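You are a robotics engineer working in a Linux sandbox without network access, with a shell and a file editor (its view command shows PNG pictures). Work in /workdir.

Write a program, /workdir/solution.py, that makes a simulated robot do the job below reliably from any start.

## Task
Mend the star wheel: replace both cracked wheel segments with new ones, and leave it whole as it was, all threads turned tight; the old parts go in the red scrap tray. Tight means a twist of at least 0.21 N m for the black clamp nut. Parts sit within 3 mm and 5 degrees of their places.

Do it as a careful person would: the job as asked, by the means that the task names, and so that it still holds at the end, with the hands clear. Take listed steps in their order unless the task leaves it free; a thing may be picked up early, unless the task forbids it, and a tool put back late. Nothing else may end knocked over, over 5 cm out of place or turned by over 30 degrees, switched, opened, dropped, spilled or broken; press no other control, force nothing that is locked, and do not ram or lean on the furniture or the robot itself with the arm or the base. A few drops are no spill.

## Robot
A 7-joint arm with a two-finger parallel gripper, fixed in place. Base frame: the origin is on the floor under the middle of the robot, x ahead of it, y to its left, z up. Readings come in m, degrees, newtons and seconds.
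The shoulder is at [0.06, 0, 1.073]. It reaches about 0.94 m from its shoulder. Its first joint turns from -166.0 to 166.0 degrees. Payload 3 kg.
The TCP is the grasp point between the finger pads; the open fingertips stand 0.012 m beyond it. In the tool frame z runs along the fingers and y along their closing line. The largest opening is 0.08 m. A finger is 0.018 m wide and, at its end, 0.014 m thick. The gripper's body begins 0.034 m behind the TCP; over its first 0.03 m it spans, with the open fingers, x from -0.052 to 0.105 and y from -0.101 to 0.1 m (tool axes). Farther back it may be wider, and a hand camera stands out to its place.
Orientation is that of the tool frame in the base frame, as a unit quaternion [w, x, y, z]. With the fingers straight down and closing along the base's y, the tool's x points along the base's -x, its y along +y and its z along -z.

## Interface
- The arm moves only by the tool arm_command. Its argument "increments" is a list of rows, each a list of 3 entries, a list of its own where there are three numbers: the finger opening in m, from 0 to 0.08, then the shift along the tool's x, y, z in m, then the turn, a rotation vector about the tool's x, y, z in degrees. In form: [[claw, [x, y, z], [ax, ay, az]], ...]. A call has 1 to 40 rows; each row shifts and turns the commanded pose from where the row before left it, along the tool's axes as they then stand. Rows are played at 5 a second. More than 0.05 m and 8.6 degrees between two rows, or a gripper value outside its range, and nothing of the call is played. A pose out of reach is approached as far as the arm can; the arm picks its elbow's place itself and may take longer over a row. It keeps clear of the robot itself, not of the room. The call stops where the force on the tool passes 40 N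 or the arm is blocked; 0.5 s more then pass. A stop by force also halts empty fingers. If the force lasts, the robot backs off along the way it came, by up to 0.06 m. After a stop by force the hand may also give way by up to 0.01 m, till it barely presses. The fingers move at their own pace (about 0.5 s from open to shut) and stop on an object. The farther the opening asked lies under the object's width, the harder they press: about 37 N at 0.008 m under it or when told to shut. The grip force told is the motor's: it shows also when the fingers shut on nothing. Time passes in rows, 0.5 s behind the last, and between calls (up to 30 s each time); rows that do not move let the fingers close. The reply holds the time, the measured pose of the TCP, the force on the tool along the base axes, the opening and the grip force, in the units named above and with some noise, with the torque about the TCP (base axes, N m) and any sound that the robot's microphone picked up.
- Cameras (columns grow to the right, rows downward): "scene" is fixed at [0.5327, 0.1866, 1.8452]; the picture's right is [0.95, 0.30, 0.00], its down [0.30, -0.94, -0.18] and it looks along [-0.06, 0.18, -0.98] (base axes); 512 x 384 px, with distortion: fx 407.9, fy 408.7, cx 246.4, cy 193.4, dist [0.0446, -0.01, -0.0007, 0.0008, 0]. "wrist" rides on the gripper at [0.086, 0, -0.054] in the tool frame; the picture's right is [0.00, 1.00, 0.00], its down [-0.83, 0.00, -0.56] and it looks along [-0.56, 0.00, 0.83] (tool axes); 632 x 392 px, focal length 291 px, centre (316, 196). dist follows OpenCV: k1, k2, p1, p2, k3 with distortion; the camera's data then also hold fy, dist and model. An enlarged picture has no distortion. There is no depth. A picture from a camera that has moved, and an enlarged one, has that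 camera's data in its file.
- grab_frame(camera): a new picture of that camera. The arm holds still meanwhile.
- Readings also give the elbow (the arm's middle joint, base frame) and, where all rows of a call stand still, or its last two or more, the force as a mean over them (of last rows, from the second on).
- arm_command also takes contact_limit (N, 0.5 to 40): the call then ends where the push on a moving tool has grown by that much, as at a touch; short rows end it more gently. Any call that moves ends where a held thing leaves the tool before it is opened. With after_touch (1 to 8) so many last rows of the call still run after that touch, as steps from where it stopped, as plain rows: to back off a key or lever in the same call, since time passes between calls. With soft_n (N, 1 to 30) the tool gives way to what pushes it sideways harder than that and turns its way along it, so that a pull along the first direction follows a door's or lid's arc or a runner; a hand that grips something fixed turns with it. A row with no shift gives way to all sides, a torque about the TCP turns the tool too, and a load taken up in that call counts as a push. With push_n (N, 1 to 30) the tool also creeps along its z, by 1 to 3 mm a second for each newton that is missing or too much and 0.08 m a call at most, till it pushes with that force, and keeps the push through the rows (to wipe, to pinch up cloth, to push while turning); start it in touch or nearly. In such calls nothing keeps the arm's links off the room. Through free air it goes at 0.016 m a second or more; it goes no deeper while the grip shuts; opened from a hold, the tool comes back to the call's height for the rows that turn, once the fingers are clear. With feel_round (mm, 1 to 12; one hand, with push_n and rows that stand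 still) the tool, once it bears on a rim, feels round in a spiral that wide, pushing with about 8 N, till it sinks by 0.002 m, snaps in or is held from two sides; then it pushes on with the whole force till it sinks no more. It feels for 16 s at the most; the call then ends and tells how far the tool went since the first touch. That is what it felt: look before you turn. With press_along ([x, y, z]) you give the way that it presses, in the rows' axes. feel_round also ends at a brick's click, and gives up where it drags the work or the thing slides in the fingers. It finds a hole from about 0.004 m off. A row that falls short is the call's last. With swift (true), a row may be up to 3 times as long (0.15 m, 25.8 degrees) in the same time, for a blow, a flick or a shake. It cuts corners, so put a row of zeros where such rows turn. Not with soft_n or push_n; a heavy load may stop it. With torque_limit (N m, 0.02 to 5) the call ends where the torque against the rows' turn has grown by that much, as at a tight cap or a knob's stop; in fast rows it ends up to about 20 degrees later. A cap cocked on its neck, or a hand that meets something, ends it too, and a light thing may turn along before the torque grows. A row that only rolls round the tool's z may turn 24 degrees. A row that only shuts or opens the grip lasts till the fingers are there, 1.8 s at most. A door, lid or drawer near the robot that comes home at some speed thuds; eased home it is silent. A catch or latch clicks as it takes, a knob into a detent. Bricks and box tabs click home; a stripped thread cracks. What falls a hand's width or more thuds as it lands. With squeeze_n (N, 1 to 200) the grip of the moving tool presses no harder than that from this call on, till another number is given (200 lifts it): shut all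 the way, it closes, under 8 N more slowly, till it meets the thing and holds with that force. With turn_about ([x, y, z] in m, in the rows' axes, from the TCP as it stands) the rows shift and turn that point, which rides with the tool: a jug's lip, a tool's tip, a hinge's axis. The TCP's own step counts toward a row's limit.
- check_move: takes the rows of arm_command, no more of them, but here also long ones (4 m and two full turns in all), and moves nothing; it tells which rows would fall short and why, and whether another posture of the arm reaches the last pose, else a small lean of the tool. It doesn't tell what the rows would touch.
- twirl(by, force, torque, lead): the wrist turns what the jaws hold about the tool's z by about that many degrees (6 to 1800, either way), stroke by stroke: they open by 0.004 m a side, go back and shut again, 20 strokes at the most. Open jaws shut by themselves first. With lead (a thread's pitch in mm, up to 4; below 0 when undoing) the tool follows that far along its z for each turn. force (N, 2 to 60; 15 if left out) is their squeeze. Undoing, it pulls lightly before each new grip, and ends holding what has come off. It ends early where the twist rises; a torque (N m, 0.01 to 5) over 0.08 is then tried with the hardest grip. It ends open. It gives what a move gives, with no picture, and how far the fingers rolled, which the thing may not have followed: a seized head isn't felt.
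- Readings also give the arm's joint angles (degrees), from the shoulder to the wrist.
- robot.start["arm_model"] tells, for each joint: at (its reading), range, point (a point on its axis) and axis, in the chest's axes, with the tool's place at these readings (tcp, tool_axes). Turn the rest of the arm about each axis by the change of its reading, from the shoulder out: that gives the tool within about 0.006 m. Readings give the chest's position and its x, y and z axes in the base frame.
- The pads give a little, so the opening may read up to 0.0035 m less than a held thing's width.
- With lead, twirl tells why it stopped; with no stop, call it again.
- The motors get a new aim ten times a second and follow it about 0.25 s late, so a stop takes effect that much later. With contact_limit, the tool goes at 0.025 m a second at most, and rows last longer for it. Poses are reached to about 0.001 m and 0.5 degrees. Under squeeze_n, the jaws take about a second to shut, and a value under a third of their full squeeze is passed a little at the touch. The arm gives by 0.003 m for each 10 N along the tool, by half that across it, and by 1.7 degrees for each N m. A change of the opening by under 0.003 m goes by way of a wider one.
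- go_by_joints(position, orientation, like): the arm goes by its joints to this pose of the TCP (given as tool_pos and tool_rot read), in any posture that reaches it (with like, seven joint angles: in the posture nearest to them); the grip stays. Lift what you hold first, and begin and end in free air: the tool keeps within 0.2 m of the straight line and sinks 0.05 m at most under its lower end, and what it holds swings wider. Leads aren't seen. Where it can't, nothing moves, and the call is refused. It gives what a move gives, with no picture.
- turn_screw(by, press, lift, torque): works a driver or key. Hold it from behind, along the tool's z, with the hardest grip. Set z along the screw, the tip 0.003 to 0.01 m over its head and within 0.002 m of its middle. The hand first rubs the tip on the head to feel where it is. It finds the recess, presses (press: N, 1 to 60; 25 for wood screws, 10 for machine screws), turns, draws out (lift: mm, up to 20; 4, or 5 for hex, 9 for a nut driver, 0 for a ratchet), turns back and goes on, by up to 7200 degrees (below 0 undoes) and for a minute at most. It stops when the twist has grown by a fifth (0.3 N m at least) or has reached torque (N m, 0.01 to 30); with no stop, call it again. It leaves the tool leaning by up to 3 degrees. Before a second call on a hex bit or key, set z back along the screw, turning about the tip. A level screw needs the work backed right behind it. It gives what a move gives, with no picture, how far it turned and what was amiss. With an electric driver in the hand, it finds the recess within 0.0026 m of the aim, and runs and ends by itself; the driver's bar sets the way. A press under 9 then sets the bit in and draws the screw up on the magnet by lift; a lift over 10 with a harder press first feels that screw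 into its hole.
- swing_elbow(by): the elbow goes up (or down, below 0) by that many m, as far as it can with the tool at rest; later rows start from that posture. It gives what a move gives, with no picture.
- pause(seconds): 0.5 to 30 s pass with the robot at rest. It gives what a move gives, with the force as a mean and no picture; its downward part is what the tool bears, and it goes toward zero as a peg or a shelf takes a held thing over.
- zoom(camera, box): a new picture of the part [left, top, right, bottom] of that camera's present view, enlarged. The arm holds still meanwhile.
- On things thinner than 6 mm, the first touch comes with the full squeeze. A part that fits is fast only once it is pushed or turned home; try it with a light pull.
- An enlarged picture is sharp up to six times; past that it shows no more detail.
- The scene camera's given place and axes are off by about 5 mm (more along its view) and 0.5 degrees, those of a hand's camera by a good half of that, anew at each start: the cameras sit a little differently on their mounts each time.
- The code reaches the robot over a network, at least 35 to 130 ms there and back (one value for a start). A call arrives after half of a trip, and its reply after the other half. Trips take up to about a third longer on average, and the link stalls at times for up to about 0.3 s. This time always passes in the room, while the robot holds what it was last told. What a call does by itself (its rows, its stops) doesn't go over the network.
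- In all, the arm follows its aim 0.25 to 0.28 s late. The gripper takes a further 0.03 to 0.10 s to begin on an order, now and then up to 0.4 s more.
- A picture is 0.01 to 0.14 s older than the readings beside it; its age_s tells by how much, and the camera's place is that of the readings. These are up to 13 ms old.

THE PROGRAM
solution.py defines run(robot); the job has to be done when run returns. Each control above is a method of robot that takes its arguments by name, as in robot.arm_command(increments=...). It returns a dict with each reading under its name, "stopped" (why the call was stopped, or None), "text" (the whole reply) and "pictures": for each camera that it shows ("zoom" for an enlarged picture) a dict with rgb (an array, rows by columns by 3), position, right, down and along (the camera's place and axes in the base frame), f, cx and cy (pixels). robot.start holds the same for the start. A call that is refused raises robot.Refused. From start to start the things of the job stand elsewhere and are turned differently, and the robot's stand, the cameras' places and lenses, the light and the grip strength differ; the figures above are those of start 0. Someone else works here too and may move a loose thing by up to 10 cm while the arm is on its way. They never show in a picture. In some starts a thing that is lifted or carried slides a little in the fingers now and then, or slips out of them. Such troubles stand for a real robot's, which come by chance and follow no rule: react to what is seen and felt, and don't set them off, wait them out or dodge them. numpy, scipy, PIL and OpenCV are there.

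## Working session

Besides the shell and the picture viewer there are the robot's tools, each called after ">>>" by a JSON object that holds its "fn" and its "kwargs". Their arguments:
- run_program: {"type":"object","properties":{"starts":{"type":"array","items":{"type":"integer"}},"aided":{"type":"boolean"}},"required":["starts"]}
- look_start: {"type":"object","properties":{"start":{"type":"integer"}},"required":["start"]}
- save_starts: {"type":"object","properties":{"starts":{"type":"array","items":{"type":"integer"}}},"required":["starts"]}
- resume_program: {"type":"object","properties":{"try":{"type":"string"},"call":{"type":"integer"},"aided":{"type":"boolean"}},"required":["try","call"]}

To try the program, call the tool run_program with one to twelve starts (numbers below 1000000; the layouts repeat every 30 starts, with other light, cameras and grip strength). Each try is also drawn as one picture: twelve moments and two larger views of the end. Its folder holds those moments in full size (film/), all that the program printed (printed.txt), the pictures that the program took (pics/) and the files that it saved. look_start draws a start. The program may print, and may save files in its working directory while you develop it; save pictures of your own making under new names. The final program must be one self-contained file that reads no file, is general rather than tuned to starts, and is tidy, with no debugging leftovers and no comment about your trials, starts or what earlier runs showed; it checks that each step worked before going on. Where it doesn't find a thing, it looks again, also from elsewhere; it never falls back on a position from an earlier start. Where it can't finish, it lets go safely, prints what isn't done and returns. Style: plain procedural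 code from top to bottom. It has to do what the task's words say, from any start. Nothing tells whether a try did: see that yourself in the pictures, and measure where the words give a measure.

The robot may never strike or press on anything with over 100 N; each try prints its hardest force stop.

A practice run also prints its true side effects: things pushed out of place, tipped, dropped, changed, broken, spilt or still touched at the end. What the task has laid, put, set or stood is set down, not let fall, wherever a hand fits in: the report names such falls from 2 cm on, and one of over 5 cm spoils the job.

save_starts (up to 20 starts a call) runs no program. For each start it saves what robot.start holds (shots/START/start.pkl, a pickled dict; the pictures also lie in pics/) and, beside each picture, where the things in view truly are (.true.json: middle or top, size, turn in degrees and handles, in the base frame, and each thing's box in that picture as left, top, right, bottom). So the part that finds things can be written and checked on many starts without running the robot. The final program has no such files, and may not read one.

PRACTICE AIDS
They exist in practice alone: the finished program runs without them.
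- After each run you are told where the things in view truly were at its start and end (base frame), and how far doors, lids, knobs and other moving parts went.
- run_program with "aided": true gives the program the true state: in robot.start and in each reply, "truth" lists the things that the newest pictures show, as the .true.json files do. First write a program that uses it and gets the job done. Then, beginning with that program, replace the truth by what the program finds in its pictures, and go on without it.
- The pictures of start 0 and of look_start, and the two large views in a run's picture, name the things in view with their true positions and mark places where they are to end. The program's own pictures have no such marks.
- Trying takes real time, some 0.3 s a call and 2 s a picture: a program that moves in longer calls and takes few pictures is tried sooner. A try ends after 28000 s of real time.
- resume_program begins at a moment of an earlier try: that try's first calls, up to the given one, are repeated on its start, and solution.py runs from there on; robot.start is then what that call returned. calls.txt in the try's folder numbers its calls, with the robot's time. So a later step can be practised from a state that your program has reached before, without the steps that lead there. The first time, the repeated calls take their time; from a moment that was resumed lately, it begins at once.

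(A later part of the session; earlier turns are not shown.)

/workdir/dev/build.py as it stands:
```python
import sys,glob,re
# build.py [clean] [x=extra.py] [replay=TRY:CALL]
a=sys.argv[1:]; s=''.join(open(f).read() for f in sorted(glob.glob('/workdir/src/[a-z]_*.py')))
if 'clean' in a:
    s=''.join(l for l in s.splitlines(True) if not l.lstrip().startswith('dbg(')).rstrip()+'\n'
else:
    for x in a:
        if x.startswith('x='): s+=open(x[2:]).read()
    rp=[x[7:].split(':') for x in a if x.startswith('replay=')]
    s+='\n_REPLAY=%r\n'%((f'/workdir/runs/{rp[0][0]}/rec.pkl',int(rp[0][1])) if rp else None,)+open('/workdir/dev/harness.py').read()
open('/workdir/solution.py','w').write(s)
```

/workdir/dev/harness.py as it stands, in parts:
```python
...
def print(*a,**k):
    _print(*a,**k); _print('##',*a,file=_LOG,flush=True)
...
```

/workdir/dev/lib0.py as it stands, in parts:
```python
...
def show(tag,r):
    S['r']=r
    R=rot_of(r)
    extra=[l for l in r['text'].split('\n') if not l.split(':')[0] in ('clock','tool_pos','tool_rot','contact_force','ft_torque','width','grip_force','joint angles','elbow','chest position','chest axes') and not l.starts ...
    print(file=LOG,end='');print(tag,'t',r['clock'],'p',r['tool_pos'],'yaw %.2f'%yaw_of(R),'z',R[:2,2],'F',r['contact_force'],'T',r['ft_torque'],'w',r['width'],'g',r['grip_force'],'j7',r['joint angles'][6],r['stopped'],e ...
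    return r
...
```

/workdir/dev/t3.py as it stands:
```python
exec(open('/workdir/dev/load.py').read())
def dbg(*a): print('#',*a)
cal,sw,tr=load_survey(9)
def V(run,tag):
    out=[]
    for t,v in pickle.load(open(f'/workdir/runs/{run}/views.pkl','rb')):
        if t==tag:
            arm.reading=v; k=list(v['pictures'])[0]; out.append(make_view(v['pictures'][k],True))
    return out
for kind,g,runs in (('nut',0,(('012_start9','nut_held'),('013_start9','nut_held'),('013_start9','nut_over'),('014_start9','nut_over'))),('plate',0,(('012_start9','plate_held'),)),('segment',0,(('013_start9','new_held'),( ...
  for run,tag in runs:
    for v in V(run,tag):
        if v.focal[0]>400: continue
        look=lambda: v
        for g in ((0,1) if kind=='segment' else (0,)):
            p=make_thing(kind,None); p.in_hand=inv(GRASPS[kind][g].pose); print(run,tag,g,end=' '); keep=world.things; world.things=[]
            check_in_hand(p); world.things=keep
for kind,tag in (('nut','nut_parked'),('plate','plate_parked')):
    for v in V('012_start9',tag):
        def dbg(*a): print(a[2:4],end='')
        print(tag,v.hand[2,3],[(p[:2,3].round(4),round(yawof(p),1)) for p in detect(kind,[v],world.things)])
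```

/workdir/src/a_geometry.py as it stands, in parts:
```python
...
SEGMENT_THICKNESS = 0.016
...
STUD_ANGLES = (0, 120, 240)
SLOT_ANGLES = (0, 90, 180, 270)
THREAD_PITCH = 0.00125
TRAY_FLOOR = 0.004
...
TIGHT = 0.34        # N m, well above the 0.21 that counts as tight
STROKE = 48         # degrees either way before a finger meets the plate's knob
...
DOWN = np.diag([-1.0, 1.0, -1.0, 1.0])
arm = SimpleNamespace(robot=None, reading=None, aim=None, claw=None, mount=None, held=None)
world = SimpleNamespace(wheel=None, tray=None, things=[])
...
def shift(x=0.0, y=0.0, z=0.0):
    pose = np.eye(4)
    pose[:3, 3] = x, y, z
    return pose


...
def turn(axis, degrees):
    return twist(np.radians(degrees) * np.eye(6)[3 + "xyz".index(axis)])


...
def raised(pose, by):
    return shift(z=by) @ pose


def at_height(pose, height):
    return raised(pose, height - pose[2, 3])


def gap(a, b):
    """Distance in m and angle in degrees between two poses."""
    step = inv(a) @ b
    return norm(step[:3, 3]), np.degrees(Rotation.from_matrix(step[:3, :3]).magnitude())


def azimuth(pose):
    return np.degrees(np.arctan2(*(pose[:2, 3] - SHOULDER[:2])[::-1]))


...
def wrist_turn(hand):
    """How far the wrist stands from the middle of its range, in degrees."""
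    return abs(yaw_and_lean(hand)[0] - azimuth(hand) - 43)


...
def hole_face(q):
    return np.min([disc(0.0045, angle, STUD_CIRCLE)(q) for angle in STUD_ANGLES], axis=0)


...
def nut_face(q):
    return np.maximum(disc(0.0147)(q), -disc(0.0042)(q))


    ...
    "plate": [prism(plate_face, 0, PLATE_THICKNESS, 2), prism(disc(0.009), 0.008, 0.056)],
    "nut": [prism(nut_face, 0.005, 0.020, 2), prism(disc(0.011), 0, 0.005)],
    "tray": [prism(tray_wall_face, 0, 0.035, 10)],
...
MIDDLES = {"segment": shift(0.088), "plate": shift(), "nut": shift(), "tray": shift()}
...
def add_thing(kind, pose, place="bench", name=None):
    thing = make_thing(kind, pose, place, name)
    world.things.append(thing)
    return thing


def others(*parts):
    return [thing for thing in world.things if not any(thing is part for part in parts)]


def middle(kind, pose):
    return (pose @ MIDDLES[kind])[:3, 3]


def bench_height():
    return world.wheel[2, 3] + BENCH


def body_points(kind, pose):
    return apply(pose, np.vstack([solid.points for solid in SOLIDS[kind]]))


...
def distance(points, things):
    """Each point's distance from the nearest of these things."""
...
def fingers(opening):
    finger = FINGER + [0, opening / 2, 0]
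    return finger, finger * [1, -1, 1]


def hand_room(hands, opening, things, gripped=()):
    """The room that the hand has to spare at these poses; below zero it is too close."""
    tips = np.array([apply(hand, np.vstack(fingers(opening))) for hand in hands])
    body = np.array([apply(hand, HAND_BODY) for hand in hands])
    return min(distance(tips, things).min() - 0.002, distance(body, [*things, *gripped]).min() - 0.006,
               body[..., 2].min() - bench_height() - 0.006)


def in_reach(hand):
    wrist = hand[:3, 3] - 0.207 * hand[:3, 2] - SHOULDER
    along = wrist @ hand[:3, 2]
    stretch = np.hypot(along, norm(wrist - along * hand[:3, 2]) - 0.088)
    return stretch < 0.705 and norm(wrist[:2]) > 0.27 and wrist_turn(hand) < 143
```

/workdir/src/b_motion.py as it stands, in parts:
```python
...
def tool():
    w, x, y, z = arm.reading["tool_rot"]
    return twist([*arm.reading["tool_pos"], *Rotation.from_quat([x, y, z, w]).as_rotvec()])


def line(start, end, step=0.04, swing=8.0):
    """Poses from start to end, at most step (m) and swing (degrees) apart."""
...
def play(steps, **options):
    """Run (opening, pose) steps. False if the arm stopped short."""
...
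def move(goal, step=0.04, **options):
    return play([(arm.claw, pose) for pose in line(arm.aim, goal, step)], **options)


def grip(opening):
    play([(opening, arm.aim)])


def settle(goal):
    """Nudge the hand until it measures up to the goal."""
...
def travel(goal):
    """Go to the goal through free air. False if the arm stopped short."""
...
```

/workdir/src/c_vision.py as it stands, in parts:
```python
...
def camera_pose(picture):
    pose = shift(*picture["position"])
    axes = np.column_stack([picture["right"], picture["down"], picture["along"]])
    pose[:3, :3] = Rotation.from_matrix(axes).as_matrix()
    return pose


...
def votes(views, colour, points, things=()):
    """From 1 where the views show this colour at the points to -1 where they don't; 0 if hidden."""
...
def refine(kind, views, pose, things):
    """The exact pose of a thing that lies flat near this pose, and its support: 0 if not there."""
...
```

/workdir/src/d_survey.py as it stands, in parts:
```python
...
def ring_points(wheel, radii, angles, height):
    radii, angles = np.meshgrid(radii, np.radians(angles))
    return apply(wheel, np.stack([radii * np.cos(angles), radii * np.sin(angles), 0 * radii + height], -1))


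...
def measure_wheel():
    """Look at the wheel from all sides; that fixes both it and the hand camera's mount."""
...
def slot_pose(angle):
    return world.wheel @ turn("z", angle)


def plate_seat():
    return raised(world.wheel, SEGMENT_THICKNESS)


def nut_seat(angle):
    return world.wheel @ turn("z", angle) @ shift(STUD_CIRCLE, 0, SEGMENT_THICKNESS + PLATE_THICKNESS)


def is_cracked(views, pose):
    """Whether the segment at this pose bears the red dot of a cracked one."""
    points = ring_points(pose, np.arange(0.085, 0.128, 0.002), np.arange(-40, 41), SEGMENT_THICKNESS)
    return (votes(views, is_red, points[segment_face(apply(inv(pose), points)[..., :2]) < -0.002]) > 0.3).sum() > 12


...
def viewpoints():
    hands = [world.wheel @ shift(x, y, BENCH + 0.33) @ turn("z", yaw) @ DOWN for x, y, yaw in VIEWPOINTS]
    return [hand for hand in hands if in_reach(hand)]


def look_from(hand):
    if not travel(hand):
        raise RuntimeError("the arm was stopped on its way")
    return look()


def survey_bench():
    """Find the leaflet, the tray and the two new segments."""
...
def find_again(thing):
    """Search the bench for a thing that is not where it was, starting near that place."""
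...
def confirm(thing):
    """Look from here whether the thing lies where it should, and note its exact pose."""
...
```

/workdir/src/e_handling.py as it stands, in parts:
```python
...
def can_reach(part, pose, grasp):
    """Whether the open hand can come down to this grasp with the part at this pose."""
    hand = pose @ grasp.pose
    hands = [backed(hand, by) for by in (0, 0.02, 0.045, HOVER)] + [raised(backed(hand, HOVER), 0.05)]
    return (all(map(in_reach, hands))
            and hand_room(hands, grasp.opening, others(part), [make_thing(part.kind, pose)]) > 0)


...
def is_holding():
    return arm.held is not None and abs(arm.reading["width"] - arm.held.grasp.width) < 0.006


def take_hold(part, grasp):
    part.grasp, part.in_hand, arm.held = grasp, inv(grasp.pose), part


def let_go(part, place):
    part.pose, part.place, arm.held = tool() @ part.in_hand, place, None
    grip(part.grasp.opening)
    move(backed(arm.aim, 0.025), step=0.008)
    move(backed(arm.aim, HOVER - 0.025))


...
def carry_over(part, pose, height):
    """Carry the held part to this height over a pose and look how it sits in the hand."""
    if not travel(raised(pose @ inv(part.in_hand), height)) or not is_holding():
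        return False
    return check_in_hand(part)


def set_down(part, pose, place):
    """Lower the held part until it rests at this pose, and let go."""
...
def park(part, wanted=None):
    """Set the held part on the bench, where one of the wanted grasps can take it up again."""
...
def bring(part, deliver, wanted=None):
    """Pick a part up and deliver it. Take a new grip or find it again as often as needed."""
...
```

```bash
cd /workdir; sed -i 's/disc(0.0147)(q), -disc(0.0042)(q)/disc(0.0141)(q), -disc(0.0041)(q)/; s/prism(nut_face, 0.005, 0.020, 2)/prism(nut_face, 0.0055, 0.020, 2)/; s/disc(0.0045, angle/disc(0.00475, angle/' src/a_geometry.py; cat > src/f_job.py <<'EOF'
# ---------------------------------------------------------------- the nuts

NUT_OPENING = 0.04
THREAD_LENGTH = 0.0075


def nut_hand(angle):
    """The hand on a seated nut, midway in a stroke, with the knob beside the fingers."""
    return min((nut_seat(angle) @ turn("z", spin) @ GRASPS["nut"][0].pose for spin in (0, 180)), key=wrist_turn)


def roll_from(hand, pose):
    step = inv(hand) @ pose
    return np.degrees(np.arctan2(step[1, 0], step[0, 0]))


def new_grip(hand):
    """Steps that open the fingers, swing them round the nut to this pose and shut them."""
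    here = hand @ turn("z", roll_from(hand, arm.aim))
    swing = [here] + line(here, hand, swing=24) + [hand]
    return [(arm.claw, here)] + [(NUT_OPENING, pose) for pose in swing] + [(0.0, hand)]


def is_held_down(height):
    """Whether a light pull from this height has left the hand where it was."""
    return tool()[2, 3] - height < 0.0025 or arm.reading["contact_force"][2] < -3.5


def unscrew(nut, angle):
    """Undo a nut stroke by stroke until a light pull lifts it off its stud."""
    hand = nut_hand(angle)
    start = hand @ turn("z", STROKE)
    grip(NUT_OPENING)
    if not (travel(raised(start, 0.06)) and move(raised(start, 0.025)) and settle(raised(start, 0.025))
            and move(start, step=0.005, contact_limit=6)):
        raise RuntimeError("the fingers did not get round a nut")
    for stroke in range(50):
        start = hand @ turn("z", STROKE)
        if stroke < 24:
            hand = raised(hand, THREAD_PITCH * 2 * STROKE / 360)
        end = hand @ turn("z", -STROKE)
        if not play(new_grip(start) + [(0.0, pose) for pose in line(start, raised(end, 0.004), swing=24)]):
            break
        if not is_held_down(hand[2, 3]):
            take_hold(nut, GRASPS["nut"][0])
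            if move(raised(arm.aim, 0.045), step=0.005, contact_limit=8) or not is_holding():
                return
            arm.held = None
    raise RuntimeError("a nut did not come off")


def start_thread(nut, angle):
    """Set the held nut on its stud and turn it until the thread withstands a light pull."""
    pose = raised(nut_hand(angle) @ turn("z", -STROKE) @ inv(nut.grasp.pose), THREAD_LENGTH)
    for x, y in ((0, 0), (0, 0), (0.001, 0), (-0.001, 0)):
        carry_over(nut, pose, 0.05)
        slid, tipped = gap(nut.in_hand, inv(nut.grasp.pose))
        if not is_holding() or slid > 0.005 or tipped > 4:
            return False
        aim = shift(*pose[:3, :3] @ nut.grasp.pose[:3, :3] @ [x, y, 0]) @ pose
        hand = aim @ inv(nut.in_hand)
        move(raised(hand, 0.008), step=0.01)
        settle(raised(hand, 0.008))
        if not move(raised(hand, -0.005), step=0.001, contact_limit=4) and is_holding():
            aim = raised(aim, tool()[2, 3] - hand[2, 3] - 0.0015)
            dbg("touch", tool()[2, 3] - hand[2, 3])
            play([(0.0, aim @ turn("z", -roll) @ inv(nut.in_hand)) for roll in range(0, 2 * STROKE + 1, 8)])
            pressed, height = arm.aim, tool()[2, 3]
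            move(at_height(pressed, height + 0.004))
            if is_holding() and is_held_down(height):
                move(at_height(pressed, height))
                nut.pose, nut.place, arm.held = nut_seat(angle), "wheel", None
                grip(NUT_OPENING)
                return True
        move(raised(arm.aim, 0.055), step=0.01)
    return False


def turn_on(hand, by, swing, torque):
    """Take a new grip and turn the nut on. Gives the angle turned and whether the torque was met."""
    start = hand @ turn("z", -by / 2)
    arm.aim = tool()
    if not play(new_grip(start)):
        raise RuntimeError("the fingers met something beside a nut")
    play([(0.0, pose) for pose in line(start, hand @ turn("z", by / 2), swing=swing)], torque_limit=torque)
    if abs(arm.reading["width"] - GRASPS["nut"][0].width) > 0.006:
        raise RuntimeError("a nut is no longer on its stud")
    return roll_from(start, tool()), "torque" in (arm.reading["stopped"] or "")


def tighten(angle):
    """Run a started nut down and turn it tight, which two fresh grips in a row have to show."""
    turned, tight = 2 * STROKE, 0
    seated = False
    for _ in range(45):
        hand = raised(nut_hand(angle), max(0, THREAD_LENGTH - turned * THREAD_PITCH / 360))
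        if seated:
            roll, seated = turn_on(hand, 60, 2.5, TIGHT)
            tight = tight + 1 if seated else 0
        else:
            roll, seated = turn_on(hand, 2 * STROKE, 12, 0.12)
        turned += roll
        if tight == 2:
            break
    grip(NUT_OPENING)
    arm.aim = tool()
    move(raised(arm.aim, 0.06), step=0.02)
    dbg("turned", turned)
    if tight < 2 or turned * THREAD_PITCH / 360 < 0.8 * THREAD_LENGTH:
        raise RuntimeError("a nut did not go down tight on the plate")


# ---------------------------------------------------------------- segments and plate

def slot_grasps(segment, angle):
    """The grasps that fit at this place on the wheel: in the middle if the studs allow it."""
    for group in (GRASPS["segment"][:2], GRASPS["segment"][2:6]):
        fitting = [grasp for grasp in group if can_reach(segment, slot_pose(angle), grasp)]
        if fitting:
            return fitting
    raise RuntimeError("the hand can't get at a segment's place")


def tray_pose(segment):
    """The roomiest place for the held segment in one half of the tray."""
    def room(pose):
        hand = pose @ segment.grasp.pose
        if not (in_reach(hand) and in_reach(raised(hand, 0.1))):
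            return -1
        return (min(distance(body_points("segment", pose), others(segment)).min(),
                    hand_room([hand], segment.grasp.opening, others(segment))) - 1e-5 * wrist_turn(hand))

    return max((world.tray.pose @ turn("z", yaw) @ shift(offset - 0.085, 0, TRAY_FLOOR)
                for yaw in range(0, 360, 90) for offset in (0.049, 0.053, -0.049, -0.053)), key=room)


def put_in_tray(segment):
    for _ in range(3):
        carry_over(segment, tray_pose(segment), 0.1)
        if not is_holding():
            return False
        before = world.tray.pose
        scrap = [thing for thing in world.things if thing.place == "tray"]
        if not confirm(world.tray):
            find_again(world.tray)
        now = min((world.tray.pose @ turn("z", yaw) for yaw in range(0, 360, 90)), key=lambda pose: gap(before, pose)[1])
        world.tray.pose = now
        if gap(before, now)[0] > 0.01:
            for thing in scrap:
                thing.pose = now @ inv(before) @ thing.pose
        elif set_down(segment, tray_pose(segment), "tray"):
            return True
    return False


def put_in_place(part, pose, nudges):
    """Lower the held part over its pins or studs; where it catches, lift it and aim anew."""
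    for nudge in nudges:
        seen = carry_over(part, pose, 0.05 + world.wheel[2, 3] - pose[2, 3])
        if not (seen and is_holding()):
            return False
        hand = pose @ nudge @ inv(part.in_hand)
        move(raised(hand, 0.021), step=0.01)
        settle(raised(hand, 0.021))
        move(raised(hand, -0.005), step=0.002, contact_limit=8)
        dbg("seat", part.name, (inv(pose) @ tool() @ part.in_hand)[:3, 3] * 1000)
        if is_holding() and tool()[2, 3] - hand[2, 3] < 0.003:
            let_go(part, "wheel")
            part.pose = pose
            return confirm(part) and is_in_place(part.kind, part.pose, pose)
        move(raised(hand, 0.05), step=0.01)
    return False


def is_in_place(kind, found, pose):
    off, turned = gap(found @ MIDDLES[kind], pose @ MIDDLES[kind])
    return off < 0.002 and (turned < 2 or kind == "nut")


def fit_segment(segment, angle):
    nudges = [shift(x, y) for x, y in ((0.0007, 0), (0.0014, 0), (0.0012, 0.001), (0.0012, -0.001), (0.0022, 0))]
    bring(segment, lambda part: put_in_place(part, slot_pose(angle), nudges), slot_grasps(segment, angle))


def put_plate_on(plate):
    pose = min((plate_seat() @ turn("z", angle) for angle in STUD_ANGLES),
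               key=lambda pose: wrist_turn(pose @ plate.grasp.pose))
    nudges = [shift(x, y) for x, y in ((0, 0), (0, 0), (0.001, 0), (-0.001, 0), (0, 0.001), (0, -0.001))]
    return put_in_place(plate, pose, nudges + [turn("z", 1), turn("z", -1)])


# ---------------------------------------------------------------- the job

def inspect(old):
    """Look the finished wheel and the tray over."""
    over = shift(*world.wheel[:3, 3]) @ turn("z", azimuth(world.wheel))
    views = [look_from(over @ turn("z", yaw) @ shift(-0.02, 0, 0.17) @ DOWN) for yaw in (150, 40, -70)]
    on_wheel = [thing for thing in world.things if thing.place == "wheel"]
    for part in on_wheel:
        cover = [thing for thing in on_wheel if thing is not part and part.kind == "segment"]
        pose, support = refine(part.kind, views, part.pose, cover)
        if not (support and is_in_place(part.kind, pose, part.pose)):
            raise RuntimeError(f"the {part.name} does not show in its place")
    if any(is_cracked(views, slot_pose(angle)) for angle in SLOT_ANGLES):
        raise RuntimeError("a cracked segment is still on the wheel")
    view = look_from(min(viewpoints(), key=lambda hand: norm((hand @ shift(-0.1))[:2, 3] - world.tray.pose[:2, 3])))
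    for segment in old:
        if votes([view], is_blue, ring_points(segment.pose, [0.08], np.arange(-35, 36, 5), SEGMENT_THICKNESS)).mean() < 0:
            raise RuntimeError("a cracked segment does not show in the tray")


def mend(steps_left):
    views = measure_wheel()
    add_thing("stand", world.wheel, "fixed")
    segments = {angle: add_thing("segment", slot_pose(angle), "wheel") for angle in SLOT_ANGLES}
    plate = add_thing("plate", plate_seat(), "wheel")
    nuts = {angle: add_thing("nut", nut_seat(angle), "wheel") for angle in STUD_ANGLES}
    slots = [angle for angle in SLOT_ANGLES if is_cracked(views, slot_pose(angle))]
    if len(slots) != 2:
        raise RuntimeError(f"{len(slots)} segments look cracked instead of two")
    spares = survey_bench()
    steps_left.pop(0)

    for angle, nut in nuts.items():
        unscrew(nut, angle)
        bring(nut, park)
    bring(plate, park)
    steps_left.pop(0)

    old = [segments[angle] for angle in slots]
    for segment, angle in zip(old, slots):
        segment.name = "cracked segment"
        bring(segment, put_in_tray, slot_grasps(segment, angle))
    steps_left.pop(0)

    spares.sort(key=lambda spare: norm(middle("segment", spare.pose) - world.wheel[:3, 3]))
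    slots.sort(key=lambda angle: -norm(middle("segment", slot_pose(angle)) - middle("segment", spares[1].pose)))
    for spare, angle in zip(spares, slots):
        fit_segment(spare, angle)
    steps_left.pop(0)

    bring(plate, put_plate_on)
    for angle, nut in nuts.items():
        bring(nut, lambda part: start_thread(part, angle))
        tighten(angle)
    steps_left.pop(0)

    inspect(old)
    steps_left.pop(0)


def stand_down():
    """Set down whatever is in the hand, open it and lift it clear."""
    try:
        if is_holding():
            move(raised(arm.aim, 0.04), step=0.01, contact_limit=10)
            park(arm.held)
    except (RuntimeError, arm.robot.Refused):
        move(at_height(arm.aim, bench_height()), step=0.004, contact_limit=4)
    grip(min(0.08, arm.reading["width"] + 0.01))
    move(raised(arm.aim, 0.08), step=0.01, contact_limit=10)


def run(robot):
    arm.robot, arm.reading, arm.claw, arm.held = robot, robot.start, 0.08, None
    arm.aim = tool()
    arm.mount = inv(arm.aim) @ camera_pose(robot.start["pictures"]["wrist"])
    world.wheel, world.tray, world.things = None, None, []
    steps_left = ["find the parts", "take off the nuts and the plate", "put the cracked segments in the tray",
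                  "fit the new segments", "put the plate back and tighten the nuts", "check the result"]
    try:
        mend(steps_left)
        print("The wheel is mended, its nuts are tight and the cracked segments lie in the tray.")
    except (RuntimeError, robot.Refused) as trouble:
        print(f"Stopped because {trouble}. Not done: {'; '.join(steps_left)}.")
        stand_down()
EOF
python3 dev/t3.py 2>&1 | grep -v "seg_held\|over_slot\|in hand segment" | cut -c1-250 | sed 's/(np.float64([0-9.]*), np.int64([0-9]*))//g'; python3 dev/build.py
```

```text
012_start9 nut_held 0 # in hand nut 0.68 27 [-0.648  0.057  1.417] [-0.001 -2.325 -0.   ]
012_start9 nut_held 0 # in hand nut 0.92 37 [-1.404  0.099  2.091] [ 0.027  0.17  -0.   ]
012_start9 nut_held 0 # in hand nut 0.95 38 [0.814 0.012 0.826] [ 0.024  1.001 -0.   ]
012_start9 nut_held 0 # in hand nut 0.95 38 [ 0.224 -0.039  1.217] [0.002 0.778 0.   ]
012_start9 nut_held 0 # in hand nut 0.95 38 [0.276 0.019 1.332] [ 0.003  0.153 -0.   ]
012_start9 nut_held 0 # in hand nut 0.9 36 [0.016 0.019 1.469] [ 0.032 -0.071  0.   ]
013_start9 nut_held 0 # in hand nut 0.95 36 [-1.088  0.093 -0.576] [-0.026  0.069  0.   ]
013_start9 nut_over 0 # in hand nut 0.95 36 [-1.027  0.022 -0.615] [-0.047  0.234  0.   ]
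013_start9 nut_over 0 # in hand nut 0.92 35 [-1.197 -0.018  1.08 ] [-0.005 -0.09   0.   ]
014_start9 nut_over 0 # in hand nut 0.97 37 [-1.325  0.072 -0.273] [-0.031  0.256  0.   ]
014_start9 nut_over 0 # in hand nut 0.84 32 [-0.821  0.012 -0.414] [ 0.004  0.483 -0.   ]
012_start9 plate_held 0 # in hand plate 0.82 172 [ 0.178  0.073 -0.109] [ 0.053 -0.231  0.166]
012_start9 plate_held 0 # in hand plate 0.79 165 [ 0.057  0.059 -0.098] [ 0.015 -0.133  0.107]
nut_parked 0.7998 []
nut_parked 0.9295 [(array([0.542, 0.088]), np.float64(44.9))]
nut_parked 0.7995 [(array([0.542, 0.089]), np.float64(38.2))]
nut_parked 0.9303 [(array([0.591, 0.039]), np.float64(44.9)), (a
nut_parked 0.7992 [(array([ 0.64 , -0.011]), np.float64(57.4))]
(np.float64(0.14), np.int64(7)
(np.float64(1.0), np.int64(
(np.float64(0.19), np.int6
```

```bash
cd /workdir && wc -l src/*.py && cat src/a_geometry.py src/b_motion.py
```

```text
  257 src/a_geometry.py
  103 src/b_motion.py
  243 src/c_vision.py
  196 src/d_survey.py
  209 src/e_handling.py
  276 src/f_job.py
 1284 total
"""Mend the star wheel: swap its cracked segments for new ones and clamp it up again.

Poses are 4 x 4 matrices in the base frame. A part's own frame lies in its underside
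with z up; a segment's lies on the wheel's axis, with x toward the segment's middle.
"""

from types import SimpleNamespace

import cv2
import numpy as np
from numpy.linalg import inv, norm
from scipy.ndimage import map_coordinates
from scipy.optimize import least_squares
from scipy.spatial.transform import Rotation

# The wheel's make, in m. Heights count from the carrier that the segments lie on.
BENCH = -0.062
SEGMENT_THICKNESS = 0.016
PLATE_THICKNESS = 0.008
STUD_CIRCLE = 0.044
STUD_TOP = 0.033
STUD_ANGLES = (0, 120, 240)
SLOT_ANGLES = (0, 90, 180, 270)
THREAD_PITCH = 0.00125
TRAY_FLOOR = 0.004
LEAFLET_WIDTH, LEAFLET_DEPTH, LEAFLET_HEIGHT = 0.42, 0.193, 0.265

TIGHT = 0.34        # N m, well above the 0.21 that counts as tight
STROKE = 48         # degrees either way before a finger meets the plate's knob
SHOULDER = np.array([0.06, 0.0, 1.073])
DOWN = np.diag([-1.0, 1.0, -1.0, 1.0])

arm = SimpleNamespace(robot=None, reading=None, aim=None, claw=None, mount=None, held=None)
world = SimpleNamespace(wheel=None, tray=None, things=[])


# ---------------------------------------------------------------- poses

def shift(x=0.0, y=0.0, z=0.0):
    pose = np.eye(4)
    pose[:3, 3] = x, y, z
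    return pose


def twist(six):
    """The pose of a shift (m) and a rotation vector (radians)."""
    pose = shift(*six[:3])
    pose[:3, :3] = Rotation.from_rotvec(six[3:]).as_matrix()
    return pose


def turn(axis, degrees):
    return twist(np.radians(degrees) * np.eye(6)[3 + "xyz".index(axis)])


def apply(pose, points):
    return points @ pose[:3, :3].T + pose[:3, 3]


def raised(pose, by):
    return shift(z=by) @ pose


def at_height(pose, height):
    return raised(pose, height - pose[2, 3])


def gap(a, b):
    """Distance in m and angle in degrees between two poses."""
    step = inv(a) @ b
    return norm(step[:3, 3]), np.degrees(Rotation.from_matrix(step[:3, :3]).magnitude())


def azimuth(pose):
    return np.degrees(np.arctan2(*(pose[:2, 3] - SHOULDER[:2])[::-1]))


def yaw_and_lean(hand):
    """The hand's yaw, unwrapped to the wrist's range, and its lean from straight down."""
    axes = hand[:3, :3] @ DOWN[:3, :3]
    yaw = np.degrees(np.arctan2(axes[1, 0] - axes[0, 1], axes[0, 0] + axes[1, 1]))
    lean = Rotation.from_matrix(turn("z", -yaw)[:3, :3] @ axes).as_rotvec()
    return azimuth(hand) + (yaw - azimuth(hand) + 135) % 360 - 135, lean


def wrist_turn(hand):
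    """How far the wrist stands from the middle of its range, in degrees."""
    return abs(yaw_and_lean(hand)[0] - azimuth(hand) - 43)


# ---------------------------------------------------------------- shapes
# A face is a function that gives the signed distance from a flat outline.

def disc(radius, angle=0.0, away=0.0):
    middle = (turn("z", angle) @ shift(away))[:2, 3]
    return lambda q: norm(q - middle, axis=-1) - radius


def square(half, corner=0.001):
    return lambda q: (norm(np.maximum(abs(q) - half + corner, 0), axis=-1) - corner
                      + np.minimum(abs(q).max(-1) - half + corner, 0))


def wheel_face(q):
    radius = norm(q, axis=-1)
    angle = (np.arctan2(q[..., 1], q[..., 0]) + np.pi / 12) % (np.pi / 6) - np.pi / 12
    pocket = 0.0185 - np.hypot(radius * np.cos(angle) - 0.124, radius * np.sin(angle))
    return np.maximum(radius - 0.130, pocket)


def segment_face(q):
    ends = (abs(q[..., 1]) - q[..., 0]) / np.sqrt(2) + 0.0004
    return np.max([wheel_face(q), 0.058 - norm(q, axis=-1), ends], axis=0)


def hole_face(q):
    return np.min([disc(0.00475, angle, STUD_CIRCLE)(q) for angle in STUD_ANGLES], axis=0)


def plate_face(q):
    return np.maximum(disc(0.080)(q), -hole_face(q))


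def nut_face(q):
    return np.maximum(disc(0.0141)(q), -disc(0.0041)(q))


def tray_wall_face(q):
    return abs(square(0.1125, 0.01)(q) + 0.003) - 0.005


def leaflet_side_face(q):
    slope = np.array([-LEAFLET_HEIGHT, LEAFLET_DEPTH]) / np.hypot(LEAFLET_HEIGHT, LEAFLET_DEPTH)
    return np.max([q @ slope, -q[..., 1], q[..., 0] - LEAFLET_DEPTH], axis=0) - 0.008


def outward(face, points):
    slope = np.stack([face(points + step) - face(points - step) for step in 1e-5 * np.eye(2)], -1)
    return slope / np.maximum(norm(slope, axis=-1, keepdims=True), 1e-12)


def prism(face, low, high, every=3, pose=np.eye(4)):
    """A face drawn up from low to high, with an outline point every few mm."""
    ticks = np.arange(-0.3, 0.3, 0.001)
    filled = (face(np.stack(np.meshgrid(ticks, ticks), -1)) < 0).astype(np.uint8)
    contours = cv2.findContours(filled, cv2.RETR_LIST, cv2.CHAIN_APPROX_NONE)[0]
    outline = ticks[np.vstack([contour[::every, 0] for contour in contours])]
    for _ in range(3):
        outline = outline - face(outline)[:, None] * outward(face, outline)
    rims = np.vstack([np.c_[outline, np.full(len(outline), z)] for z in (low, high)])
    return SimpleNamespace(face=face, low=low, high=high, inward=inv(pose), outline=outline,
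                           normals=outward(face, outline), points=apply(pose, rims))


SOLIDS = {
    "segment": [prism(segment_face, 0, SEGMENT_THICKNESS)],
    "plate": [prism(plate_face, 0, PLATE_THICKNESS, 2), prism(disc(0.009), 0.008, 0.056)],
    "nut": [prism(nut_face, 0.0055, 0.020, 2), prism(disc(0.011), 0, 0.005)],
    "tray": [prism(tray_wall_face, 0, 0.035, 10)],
    "stand": [prism(square(0.08), BENCH, BENCH + 0.012, 10), prism(disc(0.10), -0.012, 0, 8)]
             + [prism(disc(0.005, angle, STUD_CIRCLE), 0, STUD_TOP) for angle in STUD_ANGLES],
    "leaflet": [prism(leaflet_side_face, -LEAFLET_WIDTH / 2 - 0.008, LEAFLET_WIDTH / 2 + 0.008,
                      10, turn("x", 90))],
}
OUTLINES = {
    "wheel": prism(wheel_face, 0, SEGMENT_THICKNESS, 4),
    "tray": prism(square(0.1125, 0.01), 0, 0.035, 8),
    **{kind: SOLIDS[kind][0] for kind in ("segment", "plate", "nut")},
}
MIDDLES = {"segment": shift(0.088), "plate": shift(), "nut": shift(), "tray": shift()}


def make_thing(kind, pose, place="bench", name=None):
    return SimpleNamespace(kind=kind, pose=pose, place=place, name=name or kind, in_hand=None, grasp=None)


def add_thing(kind, pose, place="bench", name=None):
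    thing = make_thing(kind, pose, place, name)
    world.things.append(thing)
    return thing


def others(*parts):
    return [thing for thing in world.things if not any(thing is part for part in parts)]


def middle(kind, pose):
    return (pose @ MIDDLES[kind])[:3, 3]


def bench_height():
    return world.wheel[2, 3] + BENCH


def body_points(kind, pose):
    return apply(pose, np.vstack([solid.points for solid in SOLIDS[kind]]))


def solid_distance(solid, points):
    points = apply(solid.inward, points)
    across = solid.face(points[..., :2])
    along = np.maximum(solid.low - points[..., 2], points[..., 2] - solid.high)
    return (np.hypot(np.maximum(across, 0), np.maximum(along, 0))
            + np.minimum(np.maximum(across, along), 0))


def distance(points, things):
    """Each point's distance from the nearest of these things."""
    nearest = np.ones(points.shape[:-1])
    for thing in things:
        local = apply(inv(thing.pose), points)
        for solid in SOLIDS[thing.kind]:
            nearest = np.minimum(nearest, solid_distance(solid, local))
    return nearest


def block(xs, ys, zs, spacing):
    """Points over the surface of a box."""
    ticks = [np.linspace(*ends, 2 + int(abs(ends[1] - ends[0]) / spacing)) for ends in (xs, ys, zs)]
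    solid = np.stack(np.meshgrid(*ticks, indexing="ij"), -1)
    skin = np.ones(solid.shape[:3], bool)
    skin[1:-1, 1:-1, 1:-1] = False
    return solid[skin]


FINGER = block((-0.009, 0.009), (0, 0.014), (-0.036, 0.012), 0.008)
FINGER[:, 1] *= np.interp(FINGER[:, 2], (-0.024, 0.012), (1.9, 1.0))
HAND_BODY = np.vstack([
    block((-0.020, 0.020), (-0.101, 0.101), (-0.050, -0.034), 0.012),
    block((-0.032, 0.032), (-0.101, 0.101), (-0.115, -0.060), 0.020),
    block((-0.052, -0.025), (-0.018, 0.018), (-0.083, -0.045), 0.015),
    block((0.074, 0.110), (-0.014, 0.014), (-0.084, -0.048), 0.012),
    block((0.030, 0.085), (-0.010, 0.010), (-0.100, -0.070), 0.020),
    block((-0.050, 0.050), (-0.050, 0.050), (-0.300, -0.120), 0.040),
])


def fingers(opening):
    finger = FINGER + [0, opening / 2, 0]
    return finger, finger * [1, -1, 1]


def hand_room(hands, opening, things, gripped=()):
    """The room that the hand has to spare at these poses; below zero it is too close."""
    tips = np.array([apply(hand, np.vstack(fingers(opening))) for hand in hands])
    body = np.array([apply(hand, HAND_BODY) for hand in hands])
    return min(distance(tips, things).min() - 0.002, distance(body, [*things, *gripped]).min() - 0.006,
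               body[..., 2].min() - bench_height() - 0.006)


def in_reach(hand):
    wrist = hand[:3, 3] - 0.207 * hand[:3, 2] - SHOULDER
    along = wrist @ hand[:3, 2]
    stretch = np.hypot(along, norm(wrist - along * hand[:3, 2]) - 0.088)
    return stretch < 0.705 and norm(wrist[:2]) > 0.27 and wrist_turn(hand) < 143


# ---------------------------------------------------------------- moving

def tool():
    w, x, y, z = arm.reading["tool_rot"]
    return twist([*arm.reading["tool_pos"], *Rotation.from_quat([x, y, z, w]).as_rotvec()])


def line(start, end, step=0.04, swing=8.0):
    """Poses from start to end, at most step (m) and swing (degrees) apart."""
    (yaw0, lean0), (yaw1, lean1) = yaw_and_lean(start), yaw_and_lean(end)
    way = end[:3, 3] - start[:3, 3]
    angle = np.hypot(yaw1 - yaw0, np.degrees(norm(lean1 - lean0)))
    count = max(1, int(np.ceil(max(norm(way) / step, angle / swing) - 0.001)))
    return [shift(*start[:3, 3] + share * way) @ turn("z", yaw0 + share * (yaw1 - yaw0))
            @ twist([0, 0, 0, *lean0 + share * (lean1 - lean0)]) @ DOWN
            for share in np.arange(1, count + 1) / count]


def as_rows(steps):
    rows, last = [], arm.aim
    for claw, pose in steps:
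        step, last = inv(last) @ pose, pose
        swing = Rotation.from_matrix(step[:3, :3]).as_rotvec(degrees=True)
        rows.append([float(claw), step[:3, 3].round(7).tolist(), swing.round(5).tolist()])
    return rows


def play(steps, **options):
    """Run (opening, pose) steps. False if the arm stopped short."""
    for first in range(0, len(steps), 40):
        batch = steps[first:first + 40]
        arm.reading = arm.robot.arm_command(increments=as_rows(batch), **options)
        arm.claw, arm.aim = batch[-1]
        if arm.held:
            arm.held.pose = tool() @ arm.held.in_hand
        if arm.reading["stopped"] or "out of reach" in arm.reading["text"]:
            arm.aim = tool()
            return False
    return True


def move(goal, step=0.04, **options):
    return play([(arm.claw, pose) for pose in line(arm.aim, goal, step)], **options)


def grip(opening):
    play([(opening, arm.aim)])


def settle(goal):
    """Nudge the hand until it measures up to the goal."""
    for _ in range(6):
        error = tool()[:3, 3] - goal[:3, 3]
        if norm(error[:2]) < 0.0005 and abs(error[2]) < 0.001 and gap(tool(), goal)[1] < 0.35:
            break
        arm.aim = tool()
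        if not move(goal):
            return False
    arm.aim = goal
    return True


def load_points(kind, in_hand, hands):
    """The points of a held part at these poses of the hand."""
    points = body_points(kind, in_hand)[::2]
    return np.array([apply(hand, points) for hand in hands])


def is_open_air(hands):
    """Whether hand and load pass these poses well clear of all, and over any loose thing."""
    things = others(arm.held)
    points = np.array([apply(hand, np.vstack(fingers(arm.claw))) for hand in hands])
    if arm.held:
        points = np.hstack([points, load_points(arm.held.kind, arm.held.in_hand, hands)])
    return (points[..., 2].min() > bench_height() + 0.04 and distance(points, things).min() > 0.012
            and hand_room(hands, arm.claw, things) > 0.008)


def route(start, goal):
    """Up, across at the lowest clear height, and down; by way of the wheel if need be."""
    over_wheel = shift(*world.wheel[:3, 3]) @ turn("z", azimuth(world.wheel)) @ shift(-0.1) @ DOWN
    for corners in ([start, goal], [start, over_wheel, goal]):
        for rise in np.arange(0, 0.3, 0.015):
            height = min(start[2, 3], goal[2, 3]) + rise
            stops = [at_height(corner, max(height, corner[2, 3])) for corner in corners]
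            across = [pose for a, b in zip(stops, stops[1:]) for pose in line(a, b, 0.02)]
            if all(map(in_reach, across)) and is_open_air([stops[0]] + across):
                return [start] + stops + [goal]
    return None


def travel(goal):
    """Go to the goal through free air. False if the arm stopped short."""
    stops = route(arm.aim, goal)
    if stops is None:
        raise RuntimeError("there is no clear way for the arm")
    steps = []
    for start, end in zip(stops, stops[1:]):
        if gap(start, end) > (1e-6, 1e-3) or end is goal:
            steps += [(arm.claw, pose) for pose in line(start, end) + [end]]
    return play(steps)
```

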